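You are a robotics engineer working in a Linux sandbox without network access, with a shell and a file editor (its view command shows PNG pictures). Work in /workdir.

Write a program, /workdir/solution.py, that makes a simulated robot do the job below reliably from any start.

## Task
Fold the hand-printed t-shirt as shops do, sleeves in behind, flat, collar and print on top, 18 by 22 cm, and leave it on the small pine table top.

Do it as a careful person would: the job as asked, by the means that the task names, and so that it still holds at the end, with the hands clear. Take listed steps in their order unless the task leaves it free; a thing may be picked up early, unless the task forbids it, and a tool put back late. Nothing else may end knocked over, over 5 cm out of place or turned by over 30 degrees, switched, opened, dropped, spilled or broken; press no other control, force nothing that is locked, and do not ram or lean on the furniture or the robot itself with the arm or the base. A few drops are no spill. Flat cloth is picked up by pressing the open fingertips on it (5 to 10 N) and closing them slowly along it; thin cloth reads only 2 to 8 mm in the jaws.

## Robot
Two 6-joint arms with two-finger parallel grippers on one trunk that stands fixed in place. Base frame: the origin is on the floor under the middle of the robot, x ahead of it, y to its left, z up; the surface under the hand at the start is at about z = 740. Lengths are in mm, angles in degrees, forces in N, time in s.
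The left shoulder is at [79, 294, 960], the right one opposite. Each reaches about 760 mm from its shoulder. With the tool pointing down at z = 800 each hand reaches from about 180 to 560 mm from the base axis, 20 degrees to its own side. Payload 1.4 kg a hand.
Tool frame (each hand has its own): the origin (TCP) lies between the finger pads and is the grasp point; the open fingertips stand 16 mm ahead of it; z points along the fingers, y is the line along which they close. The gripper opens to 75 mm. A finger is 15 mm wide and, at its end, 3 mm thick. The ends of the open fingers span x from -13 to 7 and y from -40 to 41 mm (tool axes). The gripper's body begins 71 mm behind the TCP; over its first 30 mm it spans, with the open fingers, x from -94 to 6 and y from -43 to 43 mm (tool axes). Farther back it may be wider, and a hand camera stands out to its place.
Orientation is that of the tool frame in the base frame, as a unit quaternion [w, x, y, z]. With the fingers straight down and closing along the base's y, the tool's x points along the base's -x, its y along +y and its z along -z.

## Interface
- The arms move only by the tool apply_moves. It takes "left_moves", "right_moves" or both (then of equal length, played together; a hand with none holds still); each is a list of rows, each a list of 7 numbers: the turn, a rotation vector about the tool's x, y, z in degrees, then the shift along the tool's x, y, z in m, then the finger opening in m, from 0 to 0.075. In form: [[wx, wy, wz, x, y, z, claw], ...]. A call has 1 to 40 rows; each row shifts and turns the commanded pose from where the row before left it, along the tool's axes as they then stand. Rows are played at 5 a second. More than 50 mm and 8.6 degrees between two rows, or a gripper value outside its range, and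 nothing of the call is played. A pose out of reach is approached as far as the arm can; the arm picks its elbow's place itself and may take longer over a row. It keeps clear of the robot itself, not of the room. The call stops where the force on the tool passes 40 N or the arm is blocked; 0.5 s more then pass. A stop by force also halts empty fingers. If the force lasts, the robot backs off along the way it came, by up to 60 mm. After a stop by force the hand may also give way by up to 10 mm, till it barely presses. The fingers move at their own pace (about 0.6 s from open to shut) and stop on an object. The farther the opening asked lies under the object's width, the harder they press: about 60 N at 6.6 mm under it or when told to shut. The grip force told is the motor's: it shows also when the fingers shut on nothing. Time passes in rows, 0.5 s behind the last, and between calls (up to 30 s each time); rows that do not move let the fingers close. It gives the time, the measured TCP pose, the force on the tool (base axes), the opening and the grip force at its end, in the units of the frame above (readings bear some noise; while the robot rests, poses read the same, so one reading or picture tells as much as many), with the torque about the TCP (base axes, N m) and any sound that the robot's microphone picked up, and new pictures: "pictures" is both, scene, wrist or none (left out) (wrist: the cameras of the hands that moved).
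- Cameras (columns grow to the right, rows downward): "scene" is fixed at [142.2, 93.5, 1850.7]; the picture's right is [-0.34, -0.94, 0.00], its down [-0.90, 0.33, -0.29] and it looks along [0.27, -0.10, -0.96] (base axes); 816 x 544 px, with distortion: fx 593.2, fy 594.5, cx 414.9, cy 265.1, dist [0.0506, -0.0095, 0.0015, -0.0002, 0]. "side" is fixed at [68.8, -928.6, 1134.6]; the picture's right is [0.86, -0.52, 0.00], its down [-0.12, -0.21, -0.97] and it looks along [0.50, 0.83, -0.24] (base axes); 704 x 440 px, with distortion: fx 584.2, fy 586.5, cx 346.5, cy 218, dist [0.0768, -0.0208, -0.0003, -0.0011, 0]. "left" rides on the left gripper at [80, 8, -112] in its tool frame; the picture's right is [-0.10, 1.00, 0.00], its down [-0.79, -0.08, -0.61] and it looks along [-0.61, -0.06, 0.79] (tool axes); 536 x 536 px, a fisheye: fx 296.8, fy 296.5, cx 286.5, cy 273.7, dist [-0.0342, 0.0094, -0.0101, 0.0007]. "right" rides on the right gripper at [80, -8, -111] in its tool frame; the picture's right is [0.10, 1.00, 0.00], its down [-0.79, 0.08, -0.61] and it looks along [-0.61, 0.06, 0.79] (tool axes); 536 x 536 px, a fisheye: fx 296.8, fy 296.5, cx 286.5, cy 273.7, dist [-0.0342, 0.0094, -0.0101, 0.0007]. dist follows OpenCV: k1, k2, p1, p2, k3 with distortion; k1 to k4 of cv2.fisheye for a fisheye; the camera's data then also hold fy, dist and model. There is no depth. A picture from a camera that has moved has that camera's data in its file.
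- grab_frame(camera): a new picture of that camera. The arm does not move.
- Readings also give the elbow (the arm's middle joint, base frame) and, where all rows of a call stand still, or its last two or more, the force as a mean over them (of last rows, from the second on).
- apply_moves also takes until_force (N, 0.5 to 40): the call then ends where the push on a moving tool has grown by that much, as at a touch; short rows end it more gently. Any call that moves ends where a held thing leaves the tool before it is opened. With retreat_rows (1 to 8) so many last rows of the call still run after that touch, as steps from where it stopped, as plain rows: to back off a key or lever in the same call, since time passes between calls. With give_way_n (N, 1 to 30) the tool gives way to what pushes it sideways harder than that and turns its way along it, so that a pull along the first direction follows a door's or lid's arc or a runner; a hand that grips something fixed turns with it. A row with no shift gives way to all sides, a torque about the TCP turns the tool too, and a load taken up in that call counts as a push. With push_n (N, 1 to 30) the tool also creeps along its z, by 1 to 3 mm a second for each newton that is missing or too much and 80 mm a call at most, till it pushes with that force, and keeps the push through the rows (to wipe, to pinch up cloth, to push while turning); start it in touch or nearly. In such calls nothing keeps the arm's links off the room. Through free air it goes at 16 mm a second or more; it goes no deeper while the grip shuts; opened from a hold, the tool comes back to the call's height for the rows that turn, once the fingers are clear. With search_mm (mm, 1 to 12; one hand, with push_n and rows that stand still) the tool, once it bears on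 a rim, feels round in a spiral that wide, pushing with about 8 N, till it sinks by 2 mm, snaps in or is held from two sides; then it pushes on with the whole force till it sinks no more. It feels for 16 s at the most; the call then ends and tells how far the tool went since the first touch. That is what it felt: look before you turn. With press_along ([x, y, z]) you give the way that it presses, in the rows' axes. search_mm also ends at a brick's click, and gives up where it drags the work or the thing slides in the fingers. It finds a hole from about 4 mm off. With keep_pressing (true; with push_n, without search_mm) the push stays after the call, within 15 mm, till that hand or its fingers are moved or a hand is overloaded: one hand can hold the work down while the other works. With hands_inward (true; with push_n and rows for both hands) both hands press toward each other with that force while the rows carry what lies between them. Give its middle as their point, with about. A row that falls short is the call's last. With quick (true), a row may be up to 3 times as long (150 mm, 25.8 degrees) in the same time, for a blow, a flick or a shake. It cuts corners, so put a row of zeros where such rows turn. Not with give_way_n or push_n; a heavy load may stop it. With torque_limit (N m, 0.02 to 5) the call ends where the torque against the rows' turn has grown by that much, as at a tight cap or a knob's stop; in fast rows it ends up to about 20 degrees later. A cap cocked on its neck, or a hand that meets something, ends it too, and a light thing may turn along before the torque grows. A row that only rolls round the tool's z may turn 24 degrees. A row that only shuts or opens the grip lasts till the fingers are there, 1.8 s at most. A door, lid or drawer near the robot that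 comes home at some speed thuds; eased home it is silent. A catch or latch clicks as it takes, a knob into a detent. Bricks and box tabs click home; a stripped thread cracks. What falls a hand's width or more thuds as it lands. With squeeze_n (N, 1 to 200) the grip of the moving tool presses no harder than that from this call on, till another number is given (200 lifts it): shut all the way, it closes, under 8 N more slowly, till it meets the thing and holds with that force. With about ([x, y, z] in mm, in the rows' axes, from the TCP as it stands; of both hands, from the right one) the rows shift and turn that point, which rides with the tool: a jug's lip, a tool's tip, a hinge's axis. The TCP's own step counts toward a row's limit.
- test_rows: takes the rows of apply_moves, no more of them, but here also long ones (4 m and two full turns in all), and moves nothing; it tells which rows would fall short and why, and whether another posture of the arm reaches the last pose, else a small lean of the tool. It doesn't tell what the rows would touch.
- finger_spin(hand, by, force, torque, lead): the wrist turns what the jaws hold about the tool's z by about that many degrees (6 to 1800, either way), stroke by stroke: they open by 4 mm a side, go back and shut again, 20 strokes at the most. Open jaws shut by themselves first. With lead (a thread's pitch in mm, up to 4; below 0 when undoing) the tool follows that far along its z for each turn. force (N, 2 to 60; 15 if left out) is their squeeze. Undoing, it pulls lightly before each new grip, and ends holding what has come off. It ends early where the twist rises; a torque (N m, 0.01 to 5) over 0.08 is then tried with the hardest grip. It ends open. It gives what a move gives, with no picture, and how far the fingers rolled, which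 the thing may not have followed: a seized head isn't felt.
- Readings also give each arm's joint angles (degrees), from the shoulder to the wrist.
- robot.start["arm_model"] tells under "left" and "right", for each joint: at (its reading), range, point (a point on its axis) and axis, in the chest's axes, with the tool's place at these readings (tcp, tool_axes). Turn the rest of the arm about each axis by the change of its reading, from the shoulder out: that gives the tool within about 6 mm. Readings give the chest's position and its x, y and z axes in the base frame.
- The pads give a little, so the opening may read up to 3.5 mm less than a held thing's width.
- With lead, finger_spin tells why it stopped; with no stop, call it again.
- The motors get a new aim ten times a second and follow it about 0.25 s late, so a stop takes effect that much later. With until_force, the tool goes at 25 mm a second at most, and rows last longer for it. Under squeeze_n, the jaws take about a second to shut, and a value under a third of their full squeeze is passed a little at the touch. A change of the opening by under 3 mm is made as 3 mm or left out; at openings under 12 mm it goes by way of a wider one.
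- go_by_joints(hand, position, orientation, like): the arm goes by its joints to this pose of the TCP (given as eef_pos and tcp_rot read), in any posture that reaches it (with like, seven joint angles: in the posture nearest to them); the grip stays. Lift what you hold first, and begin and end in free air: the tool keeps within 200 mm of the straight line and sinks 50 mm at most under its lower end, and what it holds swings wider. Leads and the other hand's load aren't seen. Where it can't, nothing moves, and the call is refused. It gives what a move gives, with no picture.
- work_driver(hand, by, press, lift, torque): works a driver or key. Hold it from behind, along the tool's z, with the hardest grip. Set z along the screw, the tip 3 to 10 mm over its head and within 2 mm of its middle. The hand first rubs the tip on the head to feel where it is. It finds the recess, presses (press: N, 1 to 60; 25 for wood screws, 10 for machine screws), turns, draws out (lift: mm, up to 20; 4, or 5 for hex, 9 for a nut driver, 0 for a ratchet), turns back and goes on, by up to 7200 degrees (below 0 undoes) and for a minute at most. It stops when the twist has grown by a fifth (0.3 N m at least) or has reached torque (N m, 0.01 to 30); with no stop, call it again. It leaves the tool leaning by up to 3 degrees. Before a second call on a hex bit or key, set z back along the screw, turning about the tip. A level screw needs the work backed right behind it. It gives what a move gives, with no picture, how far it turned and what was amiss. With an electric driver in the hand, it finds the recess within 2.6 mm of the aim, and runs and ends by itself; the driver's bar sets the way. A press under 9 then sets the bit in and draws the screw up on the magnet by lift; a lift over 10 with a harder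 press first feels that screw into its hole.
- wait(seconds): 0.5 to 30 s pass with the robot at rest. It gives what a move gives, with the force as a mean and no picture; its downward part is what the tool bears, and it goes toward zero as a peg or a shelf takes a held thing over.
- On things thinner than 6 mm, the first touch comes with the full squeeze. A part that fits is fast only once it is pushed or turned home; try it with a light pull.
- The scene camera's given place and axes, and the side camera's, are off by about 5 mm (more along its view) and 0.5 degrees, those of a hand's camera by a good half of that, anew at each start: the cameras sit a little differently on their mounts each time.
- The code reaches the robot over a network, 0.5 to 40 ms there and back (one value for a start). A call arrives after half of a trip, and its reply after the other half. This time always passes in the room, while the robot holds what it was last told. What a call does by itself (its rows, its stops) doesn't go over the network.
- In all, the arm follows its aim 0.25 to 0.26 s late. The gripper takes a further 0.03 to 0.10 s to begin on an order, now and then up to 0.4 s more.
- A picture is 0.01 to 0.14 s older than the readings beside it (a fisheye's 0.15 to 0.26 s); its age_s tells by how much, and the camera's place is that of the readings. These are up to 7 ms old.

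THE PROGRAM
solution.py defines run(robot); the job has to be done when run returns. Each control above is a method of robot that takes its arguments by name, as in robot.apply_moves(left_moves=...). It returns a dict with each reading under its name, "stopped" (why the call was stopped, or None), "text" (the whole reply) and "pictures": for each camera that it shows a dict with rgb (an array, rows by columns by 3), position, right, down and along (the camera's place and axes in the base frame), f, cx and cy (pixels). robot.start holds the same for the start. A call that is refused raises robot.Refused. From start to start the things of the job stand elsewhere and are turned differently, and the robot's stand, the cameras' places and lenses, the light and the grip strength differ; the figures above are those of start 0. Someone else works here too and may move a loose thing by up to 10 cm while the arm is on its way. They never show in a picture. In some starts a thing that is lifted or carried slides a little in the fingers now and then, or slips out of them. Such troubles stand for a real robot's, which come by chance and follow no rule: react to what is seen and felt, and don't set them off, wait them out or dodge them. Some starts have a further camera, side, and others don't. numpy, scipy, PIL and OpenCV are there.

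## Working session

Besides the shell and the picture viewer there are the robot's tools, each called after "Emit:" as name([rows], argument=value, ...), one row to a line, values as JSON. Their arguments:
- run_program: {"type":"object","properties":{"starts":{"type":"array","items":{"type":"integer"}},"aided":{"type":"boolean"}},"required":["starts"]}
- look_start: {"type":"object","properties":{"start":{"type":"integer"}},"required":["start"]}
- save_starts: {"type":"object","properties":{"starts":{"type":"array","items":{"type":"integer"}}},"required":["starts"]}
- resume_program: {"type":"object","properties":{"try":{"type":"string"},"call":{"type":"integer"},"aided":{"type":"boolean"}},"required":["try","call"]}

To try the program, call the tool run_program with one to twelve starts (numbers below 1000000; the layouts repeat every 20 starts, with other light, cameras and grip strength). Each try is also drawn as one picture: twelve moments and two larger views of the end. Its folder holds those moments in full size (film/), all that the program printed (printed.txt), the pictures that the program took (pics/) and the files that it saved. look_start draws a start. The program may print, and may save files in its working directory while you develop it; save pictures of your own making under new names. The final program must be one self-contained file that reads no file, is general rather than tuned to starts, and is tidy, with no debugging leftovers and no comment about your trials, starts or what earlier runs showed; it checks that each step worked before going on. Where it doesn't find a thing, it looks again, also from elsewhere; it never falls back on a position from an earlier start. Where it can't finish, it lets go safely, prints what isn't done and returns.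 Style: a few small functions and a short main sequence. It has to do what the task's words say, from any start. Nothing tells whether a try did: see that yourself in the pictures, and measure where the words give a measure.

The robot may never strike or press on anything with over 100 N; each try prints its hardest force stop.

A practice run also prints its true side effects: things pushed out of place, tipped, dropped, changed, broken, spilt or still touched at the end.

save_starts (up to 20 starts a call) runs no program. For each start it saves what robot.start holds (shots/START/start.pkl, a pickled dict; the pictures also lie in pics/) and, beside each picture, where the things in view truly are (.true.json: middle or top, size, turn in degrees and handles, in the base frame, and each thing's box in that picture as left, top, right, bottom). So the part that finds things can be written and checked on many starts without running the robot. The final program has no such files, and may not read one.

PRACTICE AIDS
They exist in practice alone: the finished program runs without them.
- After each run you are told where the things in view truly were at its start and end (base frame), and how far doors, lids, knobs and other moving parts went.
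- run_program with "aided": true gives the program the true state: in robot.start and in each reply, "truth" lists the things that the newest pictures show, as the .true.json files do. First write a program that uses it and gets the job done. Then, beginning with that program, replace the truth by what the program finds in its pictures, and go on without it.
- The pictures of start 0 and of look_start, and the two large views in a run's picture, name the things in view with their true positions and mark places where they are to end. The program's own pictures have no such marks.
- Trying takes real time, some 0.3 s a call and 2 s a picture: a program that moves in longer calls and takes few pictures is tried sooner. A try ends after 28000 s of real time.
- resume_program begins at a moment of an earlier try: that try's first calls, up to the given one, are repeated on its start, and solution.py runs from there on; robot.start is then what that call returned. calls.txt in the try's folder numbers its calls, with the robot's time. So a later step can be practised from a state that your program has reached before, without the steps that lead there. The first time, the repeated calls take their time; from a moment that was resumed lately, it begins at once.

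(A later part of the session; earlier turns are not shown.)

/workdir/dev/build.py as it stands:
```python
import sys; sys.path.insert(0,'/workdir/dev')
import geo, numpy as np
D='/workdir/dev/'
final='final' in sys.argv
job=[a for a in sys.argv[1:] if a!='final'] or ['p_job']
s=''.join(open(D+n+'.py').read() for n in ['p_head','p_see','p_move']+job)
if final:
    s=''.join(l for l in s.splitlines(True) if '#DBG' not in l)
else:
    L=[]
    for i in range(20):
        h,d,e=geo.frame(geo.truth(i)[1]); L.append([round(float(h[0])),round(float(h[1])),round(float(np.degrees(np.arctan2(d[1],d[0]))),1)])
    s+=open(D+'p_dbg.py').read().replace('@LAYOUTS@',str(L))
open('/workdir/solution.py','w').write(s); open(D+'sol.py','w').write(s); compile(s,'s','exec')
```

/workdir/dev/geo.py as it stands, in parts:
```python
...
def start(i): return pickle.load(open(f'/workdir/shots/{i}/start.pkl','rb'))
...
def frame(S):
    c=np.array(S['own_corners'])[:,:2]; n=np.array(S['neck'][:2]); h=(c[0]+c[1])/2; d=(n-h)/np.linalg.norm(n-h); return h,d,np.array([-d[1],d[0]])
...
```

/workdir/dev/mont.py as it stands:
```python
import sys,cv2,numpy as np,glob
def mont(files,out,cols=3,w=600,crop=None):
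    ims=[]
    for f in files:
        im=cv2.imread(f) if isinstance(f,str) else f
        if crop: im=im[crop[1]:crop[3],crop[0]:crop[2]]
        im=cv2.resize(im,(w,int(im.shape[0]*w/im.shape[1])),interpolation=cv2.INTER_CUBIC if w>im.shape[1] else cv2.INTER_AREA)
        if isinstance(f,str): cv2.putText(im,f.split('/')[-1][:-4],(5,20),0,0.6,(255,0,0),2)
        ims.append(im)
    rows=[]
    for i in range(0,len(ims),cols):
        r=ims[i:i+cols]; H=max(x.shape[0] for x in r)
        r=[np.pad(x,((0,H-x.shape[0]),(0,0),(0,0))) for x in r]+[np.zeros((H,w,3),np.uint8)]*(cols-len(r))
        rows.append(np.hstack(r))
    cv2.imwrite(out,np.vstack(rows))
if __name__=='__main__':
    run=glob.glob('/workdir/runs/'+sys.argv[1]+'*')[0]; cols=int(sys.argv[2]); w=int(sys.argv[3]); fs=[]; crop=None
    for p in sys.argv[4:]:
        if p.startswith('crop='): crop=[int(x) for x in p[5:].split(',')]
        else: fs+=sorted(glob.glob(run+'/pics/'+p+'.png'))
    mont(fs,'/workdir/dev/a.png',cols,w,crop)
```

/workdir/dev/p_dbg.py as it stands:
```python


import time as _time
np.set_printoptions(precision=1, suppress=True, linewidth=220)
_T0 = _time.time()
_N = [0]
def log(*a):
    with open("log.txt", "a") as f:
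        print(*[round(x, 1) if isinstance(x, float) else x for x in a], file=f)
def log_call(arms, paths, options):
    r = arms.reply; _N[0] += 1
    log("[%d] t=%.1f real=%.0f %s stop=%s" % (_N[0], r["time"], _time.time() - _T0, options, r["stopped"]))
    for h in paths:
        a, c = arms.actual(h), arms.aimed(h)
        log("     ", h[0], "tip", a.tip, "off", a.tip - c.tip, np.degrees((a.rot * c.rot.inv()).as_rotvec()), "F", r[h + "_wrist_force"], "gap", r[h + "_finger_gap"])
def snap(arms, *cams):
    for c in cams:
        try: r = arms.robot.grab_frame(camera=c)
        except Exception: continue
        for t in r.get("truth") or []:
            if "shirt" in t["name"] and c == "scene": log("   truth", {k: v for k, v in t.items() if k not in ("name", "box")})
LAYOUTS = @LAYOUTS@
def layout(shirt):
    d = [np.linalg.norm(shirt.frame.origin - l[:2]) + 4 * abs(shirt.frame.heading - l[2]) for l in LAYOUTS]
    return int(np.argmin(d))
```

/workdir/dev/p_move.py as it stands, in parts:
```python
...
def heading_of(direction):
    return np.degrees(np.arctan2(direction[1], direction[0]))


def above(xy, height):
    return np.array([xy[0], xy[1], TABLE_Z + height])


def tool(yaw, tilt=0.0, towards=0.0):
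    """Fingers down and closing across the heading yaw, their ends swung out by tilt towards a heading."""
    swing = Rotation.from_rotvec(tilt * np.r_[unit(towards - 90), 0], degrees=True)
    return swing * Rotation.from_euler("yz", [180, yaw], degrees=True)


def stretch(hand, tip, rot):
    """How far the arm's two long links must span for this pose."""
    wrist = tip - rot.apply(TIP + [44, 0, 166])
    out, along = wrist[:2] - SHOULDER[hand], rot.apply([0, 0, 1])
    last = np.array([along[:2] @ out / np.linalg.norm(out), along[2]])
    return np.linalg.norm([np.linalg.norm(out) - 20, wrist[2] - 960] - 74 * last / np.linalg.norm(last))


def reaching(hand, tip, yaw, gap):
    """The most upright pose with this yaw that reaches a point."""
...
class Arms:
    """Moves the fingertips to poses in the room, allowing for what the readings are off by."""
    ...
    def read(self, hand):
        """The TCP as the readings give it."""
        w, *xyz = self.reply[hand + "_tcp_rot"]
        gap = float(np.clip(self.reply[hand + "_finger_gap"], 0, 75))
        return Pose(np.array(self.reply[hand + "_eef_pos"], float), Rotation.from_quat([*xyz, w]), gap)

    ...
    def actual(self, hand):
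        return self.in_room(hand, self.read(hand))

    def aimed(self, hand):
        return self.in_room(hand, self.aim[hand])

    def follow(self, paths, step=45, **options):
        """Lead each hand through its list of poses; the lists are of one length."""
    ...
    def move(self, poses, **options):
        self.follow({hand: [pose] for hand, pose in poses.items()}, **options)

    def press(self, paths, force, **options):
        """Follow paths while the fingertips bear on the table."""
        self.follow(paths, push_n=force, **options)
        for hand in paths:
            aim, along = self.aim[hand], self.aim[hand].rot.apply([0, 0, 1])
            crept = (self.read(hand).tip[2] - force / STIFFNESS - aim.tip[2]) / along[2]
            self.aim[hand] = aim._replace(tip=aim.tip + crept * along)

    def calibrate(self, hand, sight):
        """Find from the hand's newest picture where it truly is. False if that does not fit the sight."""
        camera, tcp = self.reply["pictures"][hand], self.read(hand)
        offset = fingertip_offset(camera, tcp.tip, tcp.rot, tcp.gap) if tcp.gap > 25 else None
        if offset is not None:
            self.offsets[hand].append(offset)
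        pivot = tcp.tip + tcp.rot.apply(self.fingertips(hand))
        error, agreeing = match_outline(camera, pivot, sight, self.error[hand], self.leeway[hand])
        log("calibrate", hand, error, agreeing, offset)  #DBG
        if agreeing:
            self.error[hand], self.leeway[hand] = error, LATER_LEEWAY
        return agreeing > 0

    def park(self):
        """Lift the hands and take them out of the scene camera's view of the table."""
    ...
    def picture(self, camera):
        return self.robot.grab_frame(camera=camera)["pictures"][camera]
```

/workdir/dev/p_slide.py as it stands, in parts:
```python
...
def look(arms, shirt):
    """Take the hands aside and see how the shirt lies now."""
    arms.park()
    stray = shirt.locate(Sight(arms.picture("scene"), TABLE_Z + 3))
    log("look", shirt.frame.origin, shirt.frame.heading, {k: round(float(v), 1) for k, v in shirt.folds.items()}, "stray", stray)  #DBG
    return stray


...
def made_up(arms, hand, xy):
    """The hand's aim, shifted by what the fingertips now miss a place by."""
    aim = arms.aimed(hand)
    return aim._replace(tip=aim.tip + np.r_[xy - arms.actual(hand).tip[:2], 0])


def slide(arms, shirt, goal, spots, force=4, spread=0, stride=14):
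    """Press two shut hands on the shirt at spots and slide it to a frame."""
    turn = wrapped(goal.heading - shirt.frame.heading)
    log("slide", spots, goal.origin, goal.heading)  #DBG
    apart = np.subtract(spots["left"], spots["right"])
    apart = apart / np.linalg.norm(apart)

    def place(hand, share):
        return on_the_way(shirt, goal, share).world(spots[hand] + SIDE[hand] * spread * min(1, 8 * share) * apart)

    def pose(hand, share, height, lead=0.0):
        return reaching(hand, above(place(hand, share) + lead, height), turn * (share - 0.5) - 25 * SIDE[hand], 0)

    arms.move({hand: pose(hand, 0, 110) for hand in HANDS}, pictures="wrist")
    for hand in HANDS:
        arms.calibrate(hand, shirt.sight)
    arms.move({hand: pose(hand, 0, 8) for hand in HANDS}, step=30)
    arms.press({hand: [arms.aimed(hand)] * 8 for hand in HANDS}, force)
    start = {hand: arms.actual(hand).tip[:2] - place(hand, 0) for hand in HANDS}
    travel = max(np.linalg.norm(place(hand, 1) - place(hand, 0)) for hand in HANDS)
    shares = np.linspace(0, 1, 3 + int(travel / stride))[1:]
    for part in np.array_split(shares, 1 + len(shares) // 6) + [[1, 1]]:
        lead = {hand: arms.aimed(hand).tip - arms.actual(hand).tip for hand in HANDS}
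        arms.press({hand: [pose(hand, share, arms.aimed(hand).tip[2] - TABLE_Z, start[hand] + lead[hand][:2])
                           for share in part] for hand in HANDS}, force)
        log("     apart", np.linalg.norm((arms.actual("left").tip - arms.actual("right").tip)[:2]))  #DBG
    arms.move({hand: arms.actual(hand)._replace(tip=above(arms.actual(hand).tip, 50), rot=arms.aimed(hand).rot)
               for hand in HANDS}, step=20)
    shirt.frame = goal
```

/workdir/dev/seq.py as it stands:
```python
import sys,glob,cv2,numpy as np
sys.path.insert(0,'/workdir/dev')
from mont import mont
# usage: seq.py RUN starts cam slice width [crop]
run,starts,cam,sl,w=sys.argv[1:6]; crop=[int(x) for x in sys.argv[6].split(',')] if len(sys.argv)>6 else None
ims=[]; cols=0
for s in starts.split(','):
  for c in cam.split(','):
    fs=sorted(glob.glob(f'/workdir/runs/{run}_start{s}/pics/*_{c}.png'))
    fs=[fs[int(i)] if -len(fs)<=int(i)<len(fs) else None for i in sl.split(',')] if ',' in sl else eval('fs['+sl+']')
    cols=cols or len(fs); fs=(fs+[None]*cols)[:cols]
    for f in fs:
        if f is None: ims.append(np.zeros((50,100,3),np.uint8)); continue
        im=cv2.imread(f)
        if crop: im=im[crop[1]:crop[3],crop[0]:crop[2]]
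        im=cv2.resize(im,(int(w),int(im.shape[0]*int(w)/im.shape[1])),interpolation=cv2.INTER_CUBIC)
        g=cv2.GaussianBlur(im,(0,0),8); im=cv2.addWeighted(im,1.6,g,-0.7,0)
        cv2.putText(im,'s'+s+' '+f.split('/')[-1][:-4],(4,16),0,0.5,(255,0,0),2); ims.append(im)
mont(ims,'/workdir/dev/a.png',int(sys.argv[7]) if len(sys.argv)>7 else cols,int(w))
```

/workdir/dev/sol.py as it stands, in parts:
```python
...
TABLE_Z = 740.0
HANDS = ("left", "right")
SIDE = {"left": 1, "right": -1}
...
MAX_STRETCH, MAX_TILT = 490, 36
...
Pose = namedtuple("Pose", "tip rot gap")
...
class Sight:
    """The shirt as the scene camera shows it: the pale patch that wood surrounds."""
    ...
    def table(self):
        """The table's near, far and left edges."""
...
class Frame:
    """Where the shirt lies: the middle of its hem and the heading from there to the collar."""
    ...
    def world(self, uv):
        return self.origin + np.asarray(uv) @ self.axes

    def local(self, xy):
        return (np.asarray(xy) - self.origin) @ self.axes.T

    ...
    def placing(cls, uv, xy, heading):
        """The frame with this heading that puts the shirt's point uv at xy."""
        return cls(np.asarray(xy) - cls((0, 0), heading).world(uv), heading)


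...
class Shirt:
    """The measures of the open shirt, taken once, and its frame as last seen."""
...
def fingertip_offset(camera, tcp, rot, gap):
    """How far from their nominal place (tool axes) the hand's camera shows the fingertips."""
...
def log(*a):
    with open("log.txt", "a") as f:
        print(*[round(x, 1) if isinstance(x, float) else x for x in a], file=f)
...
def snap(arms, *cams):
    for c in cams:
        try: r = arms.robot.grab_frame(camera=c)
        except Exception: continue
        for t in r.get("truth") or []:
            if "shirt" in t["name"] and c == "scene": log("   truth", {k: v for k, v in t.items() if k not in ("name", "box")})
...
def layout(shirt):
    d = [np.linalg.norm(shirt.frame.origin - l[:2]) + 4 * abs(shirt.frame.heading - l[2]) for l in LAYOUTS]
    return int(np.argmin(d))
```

View /workdir/dev/a.png

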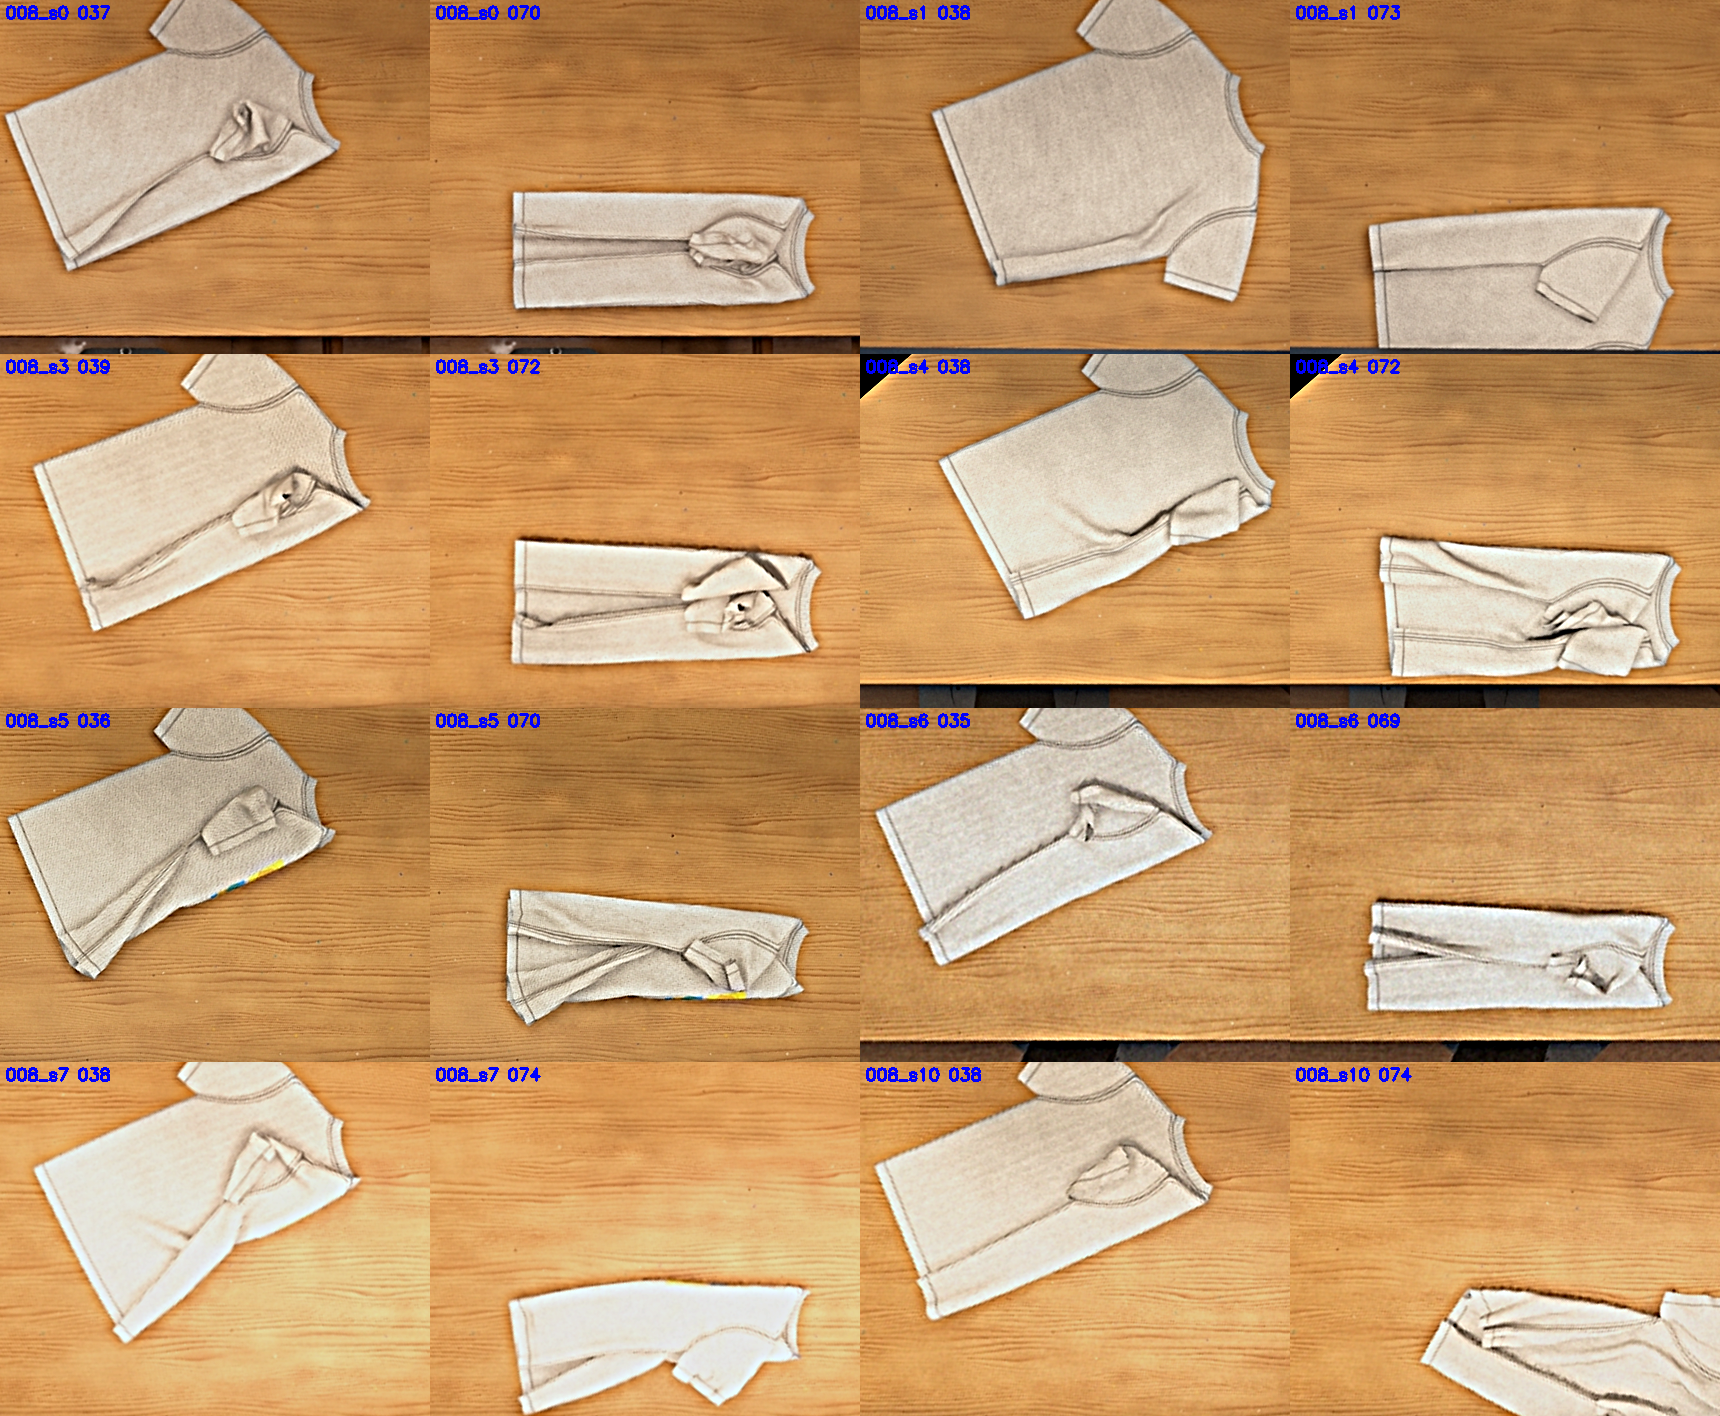

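```bash
cd /workdir; for s in 1 10; do echo == $s; awk '/pinch left/{n++} n>=1' runs/008_start$s/log.txt | grep -v -E "calibrate|apart|truth" | awk '/^slide/{skip=1} /pinch left/{skip=0} !skip' | sed -E 's/off \[[^]]*\] \[[^]]*\] //; s/real=[0-9]+ //; s/stop=None//; s/.pictures.: .wrist./pic/' | tr -s ' ' | tr '\n' ' ' | sed 's/ \[\([0-9]*\)\] t/\n\1 t/g' | cut -c1-210; done; python3 dev/seq.py 008 1,10 right 4:11 250 110,90,470,400; cp dev/a.png dev/b.png; python3 dev/seq.py 008 1,10 right,left -7: 250 110,90,470,400; python3 -c "
import cv2,numpy as np; cv2.imwrite('/workdir/dev/a.png',np.vstack([cv2.imread('/workdir/dev/b.png'),cv2.imread('/workdir/dev/a.png')]))"
```

```text
== 1
 pinch left [252.3 2.2] -69.3 0 376.4  pinch right [ 289.5 -314.5] 124.9 0 190.4
12 t=32.1 {}   l tip [252.9 3.5 811.8] F [-0.6, 1.7, 0.5] gap 30.0  r tip [ 286.7 -319.8 819.7] F [-0.3, -1.9, 1.0] gap 44.8
13 t=33.4 {pic}   l tip [254.5 -0. 768.4] F [-0.6, -0.1, 0.2] gap 30.0  r tip [ 287.7 -319.1 775. ] F [-0.2, -0.5, -0.3] gap 44.8
14 t=34.3 {}   l tip [251.9 5.7 750.4] F [-1.0, 2.2, 0.0] gap 30.0  r tip [ 291. -314.8 758.6] F [0.1, 0.3, 0.9] gap 44.8
15 t=36.0 {'push_n': 7, pic}   l tip [251.2 5. 745.1] F [-1.9, 1.9, 5.9] gap 30.0  r tip [ 290. -314.7 739.7] F [-0.2, 0.6, 0.6] gap 44.8  miss left [-1.5 2.5 4.5]  miss right [ 0.4 0. -0.8]
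16 t=38.0 {'push_n': 7, pic}   l tip [262. 8. 740.3] F [-1.6, 0.8, 7.3] gap 3.6  r tip [ 307.1 -306.9 736.5] F [-3.3, 0.1, 7.3] gap 0.6
17 t=40.5 {pic}   l tip [295.7 21.5 788. ] F [0.8, -0.5, 0.4] gap 3.6  r tip [ 413.5 -288.4 876. ] F [-1.6, -0.4, -0.9] gap 0.6
18 t=42.5 {pic}   l tip [324. 27.1 774. ] F [-0.7, 0.0, 0.2] gap 3.6  r tip [ 494.3 -270.9 804.4] F [-2.7, -0.1, -0.4] gap 0.6
19 t=44.0 {pic}   l tip [324. 27.2 774. ] F [-0.6, -0.1, 0.7] gap 64.8  r tip [ 495. -270.3 804.2] F [-0.3, -0.4, 0.1] gap 64.6
20 t=46.0 {}   l tip [399.3 55. 756.8] F [-2.3, 2.1, 0.5] gap 14.8  r tip [ 593.7 -248.6 764.6] F [-2.6, -0.3, 1.1] gap 14.8
21 t=47.3 {pic}   l tip [396.3 58. 803.1] F [-0.1, -0.2, -1.8] gap 14.8  r tip [ 591.4 -247.9 807.2] F [0.0, -0.9, -1.1] gap 14.8
22 t=48.0 {}   l tip [396.9 57.4 837.2] F [-0.1, 0.5, -1.8] gap 14.8  r tip [ 594.6 -247.3 851.7] F [-2.9, -1.0, -0.7] gap 14.8 look [386. 74.5] -70.1 {-1: 250.5} stray 31.6  pinch left [461.2 87.9] -90.3 0 455
32 t=75.4 {}   l tip [463. 89.4 813.5] F [-3.5, 2.8, -0.1] gap 30.0  r tip [ 536.6 -222. 814.7] F [-4.1, -1.0, -0.3] gap 44.8
33 t=76.7 {pic}   l tip [463.5 87.6 770.6] F [0.9, 0.2, 0.5] gap 30.0  r tip [ 540. -221.6 771.8] F [0.6, -0.5, 0.3] gap 44.8
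34 t=77.6 {}   l tip [459.8 87.4 754.2] F [0.2, 1.2, -0.3] gap 30.0  r tip [ 537. -223. 753.7] F [3.0, 0.9, -0.2] gap 44.8
35 t=79.3 {'push_n': 7, pic}   l tip [459.8 86.6 740. ] F [-1.0, 0.3, 3.1] gap 30.0  r tip [ 537. -222.9 737. ] F [-0.8, -0.3, 1.0] gap 44.8  miss left [-0.8 -2.6 -1.9]  miss right [ 1.4 -1.1 -2.5]
36 t=81.2 {'push_n': 7, pic}   l tip [456.6 84.6 740. ] F [1.9, -0.4, 8.2] gap 4.0  r tip [ 526.6 -219.4 740. ] F [1.7, 1.2, 7.2] gap 2.4
37 t=83.7 {pic}   l tip [411. 88.4 787.6] F [2.2, -0.6, -0.8] gap 4.0  r tip [ 405.6 -217.7 860.2] F [2.1, -0.1, -0.6] gap 2.4
38 t=85.7 {pic}   l tip [384.4 88.2 766. ] F [0.0, -0.6, -0.7] gap 4.0  r tip [ 324.2 -216.2 793.1] F [-0.3, 0.2, -0.1] gap 2.4
39 t=87.2 {pic}   l tip [381.9 89.3 765.9] F [0.1, 0.3, -1.2] gap 64.8  r tip [ 322.9 -215.2 792.3] F [0.0, -0.4, -0.4] gap 65.2
40 t=89.2 {}   l tip [304.4 88.6 749.8] F [1.7, -0.3, -0.1] gap 13.6  r tip [ 220.6 -216.6 749.6] F [0.3, 0.5, -0.6] gap 15.0
41 t=90.5 {pic}   l tip [302.2 91.7 802.4] F [0.3, -0.2, -0.5] gap 13.6  r tip [ 218.7 -218.8 804.7] F [0.1, 0.7, -1.4] gap 15.0
42 t=91.3 {}   l tip [302.6 90.4 839.4] F [0.2, 0.7, -0.3] gap 13.6  r tip [ 218.8 -217.8 840. ] F [-1.0, -1.3, -0.6] gap 15.0 look [319.8 110.4] -86.5 {-1: 237.5, 1: 56.1} stray 8.4 
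== 10
 pinch left [270.1 80.9] -67.7 0 324.1  pinch right [ 316.8 -237.9] 126.6 0 233.9
12 t=31.3 {}   l tip [271.9 82.8 811.5] F [0.2, 0.2, 1.0] gap 30.0  r tip [ 318.3 -238. 812.1] F [0.1, -0.6, 0.5] gap 45.4
13 t=32.6 {pic}   l tip [274. 79.4 768.4] F [-0.5, 0.1, 0.7] gap 30.0  r tip [ 321.2 -236.7 767.8] F [0.3, 0.6, 0.6] gap 45.4
14 t=33.5 {}   l tip [267. 83.7 750.4] F [-0.5, -0.5, 0.6] gap 30.0  r tip [ 314.5 -238.5 751.1] F [0.2, -0.7, 1.0] gap 45.4
15 t=35.3 {'push_n': 7, pic}   l tip [268. 82.5 742. ] F [-2.5, 1.6, 6.7] gap 29.9  r tip [ 315.2 -238.2 739.2] F [-1.9, -0.4, 8.5] gap 45.4  miss left [-2.5 1.3 1.9]  miss right [-0.5 0.1 -0.5]
16 t=37.2 {'push_n': 7, pic}   l tip [276.6 85.7 740.7] F [-2.2, 0.1, 8.7] gap 2.8  r tip [ 334.2 -229.3 740.7] F [-2.6, -0.7, 7.2] gap 2.9
17 t=39.8 {pic}   l tip [330.9 104.5 800.7] F [-1.5, 1.4, -0.5] gap 2.8  r tip [ 457.5 -177. 873.9] F [-1.8, -1.0, -0.2] gap 2.9
18 t=41.8 {pic}   l tip [347.7 113.2 758.7] F [-1.5, 0.5, 0.2] gap 2.8  r tip [ 525.5 -148. 781.3] F [-3.0, -0.2, 0.8] gap 2.9
19 t=43.3 {pic}   l tip [347.9 113.7 758.1] F [-2.2, 0.8, 0.1] gap 65.5  r tip [ 526. -146.7 781.3] F [-0.8, -0.7, 0.8] gap 65.2
20 t=46.1 {}   l tip [421.1 141.5 758.4] F [-2.2, 0.6, 0.3] gap 14.8  r tip [ 616.2 -109.9 769.7] F [-0.5, 0.5, 0.9] gap 14.7
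21 t=47.5 {pic}   l tip [416.6 143.9 804. ] F [1.0, -0.2, -1.0] gap 14.8  r tip [ 610.5 -112.8 805. ] F [0.5, 0.7, -1.6] gap 14.7
22 t=48.2 {}   l tip [417.5 143.8 838.8] F [-0.9, 0.4, -0.8] gap 14.8  r tip [ 612.7 -112. 842.5] F [-2.9, -1.7, -1.2] gap 14.7 look [391.3 149.3] -67.1 {-1: 78.3} stray 4.8  pinch left [475.7 89.4] -91.6 0 466
33 t=76.3 {}   l tip [477.3 89.5 814.4] F [-3.7, 2.2, 0.0] gap 30.0  r tip [ 546.8 -229.5 813.2] F [1.0, 0.4, -1.3] gap 45.0
34 t=77.7 {pic}   l tip [475.9 89.6 771.3] F [1.4, -0.5, 1.0] gap 30.0  r tip [ 546.5 -228.4 771.8] F [0.6, -0.6, -0.5] gap 45.0
35 t=78.6 {}   l tip [477.4 89.4 754.7] F [-0.9, 1.7, 0.4] gap 30.0  r tip [ 545. -226.1 754.6] F [1.9, 1.2, 0.0] gap 45.0
36 t=80.4 {'push_n': 7, pic}   l tip [478.3 88.5 738. ] F [-0.2, 1.2, 3.3] gap 30.0  r tip [ 547.2 -224.7 741.8] F [-0.7, -0.3, 3.1] gap 45.0  miss left [ 1.4 -2.1 -3.6]  miss right [2.3 0.1 2.1]
37 t=82.3 {'push_n': 7, pic}   l tip [473.7 86.2 740.6] F [2.8, -0.6, 7.9] gap 2.3  r tip [ 539.5 -221. 740.7] F [2.0, 0.5, 7.0] gap 3.3
38 t=84.9 {pic}   l tip [411.6 91.6 786.8] F [0.3, -0.5, 0.0] gap 2.1  r tip [ 391.7 -216.5 857.6] F [1.0, 0.3, -0.3] gap 3.2
39 t=86.9 {pic}   l tip [393.9 87.4 755.1] F [0.5, 0.4, 1.1] gap 2.1  r tip [ 319.2 -211.8 762.6] F [-0.1, -0.1, 1.2] gap 3.2
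40 t=88.4 {pic}   l tip [409.6 85.5 772.1] F [0.2, -0.1, 5.5] gap 64.5  r tip [ 329.1 -214.2 772.4] F [0.3, -0.9, 4.0] gap 65.0
41 t=91.2 {}   l tip [316.5 96.2 748.2] F [1.5, -0.8, -1.4] gap 13.8  r tip [ 223.7 -209.9 748.7] F [2.2, -0.1, -1.4] gap 14.0
42 t=92.6 {pic}   l tip [314.9 96.5 803.4] F [-0.3, -0.7, -1.1] gap 13.6  r tip [ 218.1 -215.8 802.4] F [0.3, -0.4, -0.9] gap 14.0
43 t=93.3 {}   l tip [313.1 96.6 837.1] F [0.2, 0.3, -0.7] gap 13.6  r tip [ 221. -214.5 837.2] F [0.0, -0.2, -1.3] gap 13.8 look [257.8 22.8] -95.3 {-1: 50.9, 1: 113.4} stray 23.1 
```

View /workdir/dev/a.png

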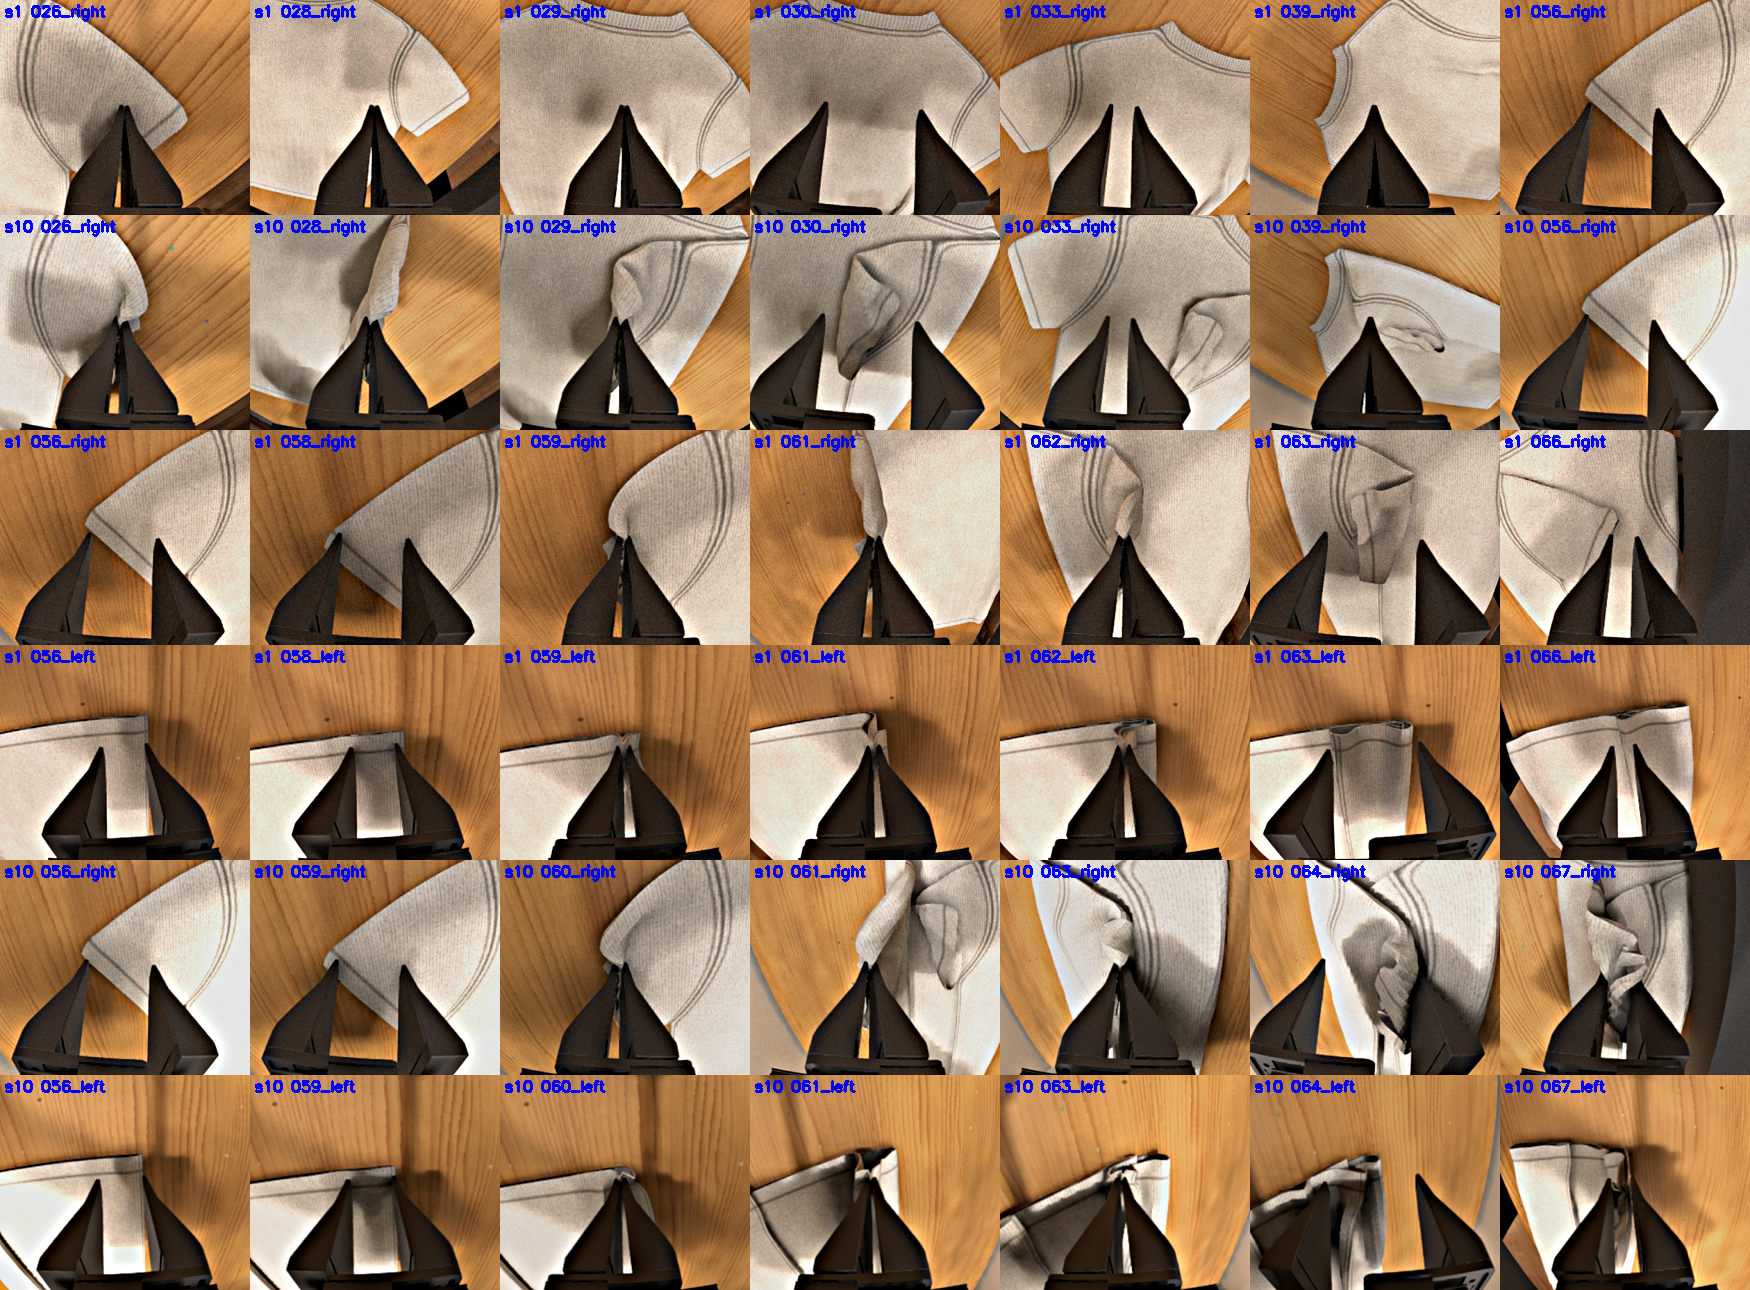

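```bash
cd /workdir; python3 - <<'E'
p='/workdir/dev/p_move.py'; s=open(p).read()
s=s.replace('''    def calibrate(self''','''    def touch(self, force, **options):
        """Let both hands sink till they bear on the table, and take that as their height."""
        for _ in range(6):
            before = {hand: self.read(hand).tip[2] for hand in HANDS}
            self.press({hand: [self.aimed(hand)] * 3 for hand in HANDS}, force, **options)
            if all(before[hand] - self.read(hand).tip[2] < 1.5 and self.actual(hand).tip[2] < TABLE_Z + 14
                   and self.reply[hand + "_wrist_force"][2] > 0.4 * force for hand in HANDS):
                return
        log("NO TOUCH")  #DBG

    def level(self, hand, height):
        """Take it that the fingertips are now at this height over the table."""
        self.error[hand][2] += TABLE_Z + height - self.actual(hand).tip[2]

    def settle(self, poses, **options):
        """Move to poses, and then on by what the fingertips miss them by."""
        self.follow({hand: [pose] * 3 for hand, pose in poses.items()}, step=25)
        self.move({hand: pose._replace(tip=2 * pose.tip - self.actual(hand).tip) for hand, pose in poses.items()},
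                  **options)

    def calibrate(self''')
open(p,'w').write(s)
p='/workdir/dev/p_slide.py'; s=open(p).read()
s=s.replace("    arms.press({hand: [arms.aimed(hand)] * 8 for hand in HANDS}, force)\n","    arms.touch(force)\n")
s=s.replace("def slide(arms, shirt, goal, spots, force=4, spread=0, stride=14):","def slide(arms, shirt, goal, spots, force=4, spread=0, stride=14, height=8):").replace("pose(hand, 0, 8)","pose(hand, 0, height)")
open(p,'w').write(s)
E
cat > dev/x2.py <<'E'

Grip = namedtuple("Grip", "edge inward opening")    # outer finger's place (u, v), way of closing, opening

def upright(h, xy, yaw):
    for tilt in sorted(range(-MAX_TILT, MAX_TILT + 1), key=abs):
        if stretch(h, above(xy, 0), tool(yaw, tilt, yaw)) < MAX_STRETCH: return tool(yaw, tilt, yaw)
    log("   no reach", h); return tool(yaw)

def pinch(arms, shirt, grips, rots, force=7, thick=1, shift=1.0):
    F = shirt.frame
    centre = {h: F.world(g.edge + g.inward * g.opening / 2) for h, g in grips.items()}
    def poses(height): return {h: Pose(above(centre[h], height), rots[h], g.opening) for h, g in grips.items()}
    arms.move(poses(80))
    arms.move(poses(24 + thick * 3), step=25, pictures="wrist")
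    for h in grips: arms.calibrate(h, shirt.sight)
    low = {h: made_up(arms, h, centre[h]) for h in grips}
    arms.move({h: p._replace(tip=above(p.tip, 4 + thick * 2), rot=rots[h]) for h, p in low.items()})
    arms.touch(force)
    arms.press({h: [arms.aimed(h)] for h in grips}, force, pictures="wrist")
    for h in grips:
        arms.calibrate(h, shirt.sight); log("   miss", h, arms.actual(h).tip - above(centre[h], 0))
        arms.level(h, thick)
    arms.press({h: [arms.aimed(h)._replace(tip=arms.aimed(h).tip + np.r_[g.inward @ F.axes, 0] * g.opening / 2 * s * shift, gap=g.opening * (1 - s))
                    for s in (0.3, 0.55, 1, 1)] for h, g in grips.items()}, force, pictures="wrist")
    log("   GAPS", [arms.read(h).gap for h in HANDS], "moved", [round(float((F.local(arms.actual(h).tip[:2]) - F.local(centre[h])) @ g.inward)) for h, g in grips.items()])

def flap(arms, shirt, side, P, fold=90):
    F = shirt.frame; m = np.array([1, side]); half = shirt.half
    hem = Grip(np.array([P["hu"], half - 5]) * m, np.array([0, -1.]) * m, P["op"])
    d = -np.array([.246, .969]); sleeve = Grip((shirt.cuff + [P["su"], 0] + P["inset"] * d) * m, d * m, P["sop"])
    grips = {"left": hem, "right": sleeve}
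    yaws = {}
    for h, g in grips.items():
        y = heading_of(g.inward @ F.axes) + 90
        mid = -50 if h == "left" else 50
        yaws[h] = mid + (y - mid + 90) % 180 - 90
    pinch(arms, shirt, grips, {h: upright(h, F.world(g.edge + g.inward * g.opening / 2), yaws[h]) for h, g in grips.items()})
    # the cloth under the inner finger has moved with it
    held = {h: g.edge + g.inward * g.opening for h, g in grips.items()}
    moved = {h: side * (F.local(arms.actual(h).tip[:2])[1] - held[h][1]) for h in HANDS}
    def arc(h, s):
        u, v = held[h]; r = abs(v) - fold
        a = s * P["angle"][h == "right"]
        rad = r - P["slack"][h == "right"] * max(0, (a - 90) / 60)
        xy = F.world([u, side * (fold + moved[h] + rad * np.cos(np.radians(a)))])
        tip = above(xy, rad * np.sin(np.radians(a)) + (P["up"] * np.sin(np.radians(a)) ** .5 if a < 90 else 8 + (P["up"] - 8) * np.sin(np.radians(a)) ** 3))
        return reaching(h, tip, yaws[h], 0)
    try:
        arms.follow({h: [arc(h, s) for s in np.linspace(0, 1, 14)[1:]] for h in HANDS}, pictures="both")
    except Trouble as t: log("TROUBLE", t)
    arms.move({h: arms.aimed(h)._replace(gap=65) for h in HANDS}, pictures="wrist")
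    if P["sweep"]:
        v0 = {h: F.local(arms.actual(h).tip[:2])[1] * side + (22, 32)[h == "right"] for h in HANDS}
        def swept(h, s, up=0):
            v1 = 2 * fold + moved[h] - (half, shirt.cuff[1])[h == "right"] + 12
            return reaching(h, above(F.world([held[h][0] + 8, side * (v0[h] + (v1 - v0[h]) * s)]), up + P["sweep"][h == "right"] + (P["more"] if side > 0 and h == "right" else 0)), yaws[h], 0)
        arms.move({h: arms.aimed(h)._replace(tip=above(arms.aimed(h).tip, 65)) for h in HANDS})
        arms.move({h: swept(h, 0, 45) for h in HANDS})
        arms.settle({h: swept(h, 0) for h in HANDS}, pictures="wrist")
        bias = {h: arms.aimed(h).tip[2] - arms.actual(h).tip[2] for h in HANDS}
        arms.follow({h: [swept(h, s, bias[h] / 2) for s in np.linspace(0, 1, 7)[1:]] for h in HANDS}, pictures="wrist")
    arms.move({h: arms.aimed(h)._replace(tip=above(arms.aimed(h).tip, 75)) for h in HANDS})
    shirt.folds[side] = fold
    look(arms, shirt)

def halve(arms, shirt, P):
    F = shirt.frame
    side = {"left": -1, "right": 1}
    vs = {h: side[h] * (shirt.folds[side[h]] - P["vin"]) for h in HANDS}
    if P["sh"] == "across":
        grips = {h: Grip(np.array([shirt.length - P["uin"], vs[h]]), np.array([-1., 0]), P["fop"]) for h in HANDS}
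        rots = {h: tool(F.heading + 180 - 90 * SIDE[h], 26, F.heading + 180 - 90 * SIDE[h]) for h in HANDS}
    else:
        grips = {h: Grip(np.array([shirt.length - P["uin"], side[h] * (shirt.folds[side[h]] - 6)]), np.array([0., -side[h]]), P["fop"]) for h in HANDS}
        rots = {h: tool(F.heading + 180) for h in HANDS}
    pinch(arms, shirt, grips, rots, P["force"], 4, 0.5)
    at = {h: F.local(arms.actual(h).tip[:2]) for h in HANDS}
    held = grips["left"].edge[0] + grips["left"].inward[0] * P["fop"]
    r = held - 222
    drag = max(0, F.world([0, 0])[0] - 540)
    def pose(h, u, z): return Pose(above(F.world([u, at[h][1]]), z), rots[h], 0)
    u0 = np.mean([at[h][0] for h in HANDS])
    way = [(u0 - 10, 40), (u0 - 25, 100), (u0 - 40, 160)]
    fold = 222 + u0 - held + drag
    way = [(u0 + (drag * s) - r * (1 - np.cos(np.pi / 2 * s)), (r + 10) * np.sin(np.pi / 2 * s)) for s in np.linspace(0, 1, 12)[1:]]
    way += [(fold + (r - P["fslack"] * (a - 90) / 60) * np.cos(np.radians(a)), 15 + (r - 5) * np.sin(np.radians(a))) for a in np.linspace(90, P["fangle"], 7)[1:]]
    log("way", np.array(way)[[0, 10, -1]], drag)
    try:
        arms.follow({h: [pose(h, *w) for w in way[:11]] for h in HANDS}, pictures="both"); snap(arms, "side")
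        arms.follow({h: [pose(h, *w) for w in way[11:]] for h in HANDS}, pictures="both"); snap(arms, "side")
    except Trouble as t: log("TROUBLE", t)
    arms.move({h: arms.aimed(h)._replace(gap=65) for h in HANDS}, pictures="wrist")
    arms.move({h: arms.aimed(h)._replace(tip=above(arms.aimed(h).tip, 110)) for h in HANDS}, pictures="wrist")
    arms.park()

def begin(robot):
    arms = Arms(robot)
    for h in HANDS:
        t = arms.read(h); o = fingertip_offset(robot.start["pictures"][h], t.tip, t.rot, t.gap)
        if o is not None: arms.offsets[h].append(o)
    arms.park()
    sight = Sight(arms.picture("scene"), TABLE_Z + 3); shirt = Shirt(sight)
    return arms, shirt, sight.table()

def spots(*uv): return {"left": np.array(uv[:2], float), "right": np.array(uv[2:], float)}
E
cat > dev/x2r.py <<'E'

def run(robot):
    arms, shirt, (near, far, left) = begin(robot)
    k = layout(shirt); log("layout", k, near, far, left)
    mid = shirt.frame.world([225, 0])
    base = dict(op=30, hu=18, sop=42, su=2, inset=12, angle=(140, 160), slack=(14, 24), up=16, sweep=(14, 13), more=7,
                sh="across", vin=16, uin=30, fop=40, force=8, fslack=15, fangle=165)
    P = base | {0: dict(), 1: dict(sweep=0, fop=50), 3: dict(sweep=(17, 16), uin=18, fop=45), 4: dict(hu=30, sweep=(12, 11), fop=60, fangle=155),
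                5: dict(sh="side", uin=40, op=34, inset=8), 6: dict(su=8, inset=16, sop=38, fop=32),
                7: dict(hu=45, su=8, inset=16, sh="side", uin=36, fop=30), 10: dict(angle=(160, 168), uin=18, fop=35, fangle=155)}[k]
    slide(arms, shirt, Frame.placing([225, 0], [np.clip(mid[0], 470, 490), np.clip(mid[1], -130, -50)], -70), spots(50, 140, 345, -150), 2)
    look(arms, shirt)
    flap(arms, shirt, -1, P)
    slide(arms, shirt, Frame.placing([225, 0], [max(330, near + 75), -120], -90), spots(25, -55, 395, -55), 2, height=14)
    look(arms, shirt)
    flap(arms, shirt, 1, P, float(np.clip(180 - shirt.folds[-1], 80, 100)))
    slide(arms, shirt, Frame.placing([450, 0], [max(255, near + 10), 0], -180), spots(120, 60, 400, -55), 2, height=16)
    look(arms, shirt)
    halve(arms, shirt, P)
    snap(arms, "side", "scene")
E
python3 dev/build.py p_slide x2 x2r
```

```text
(no output)
```

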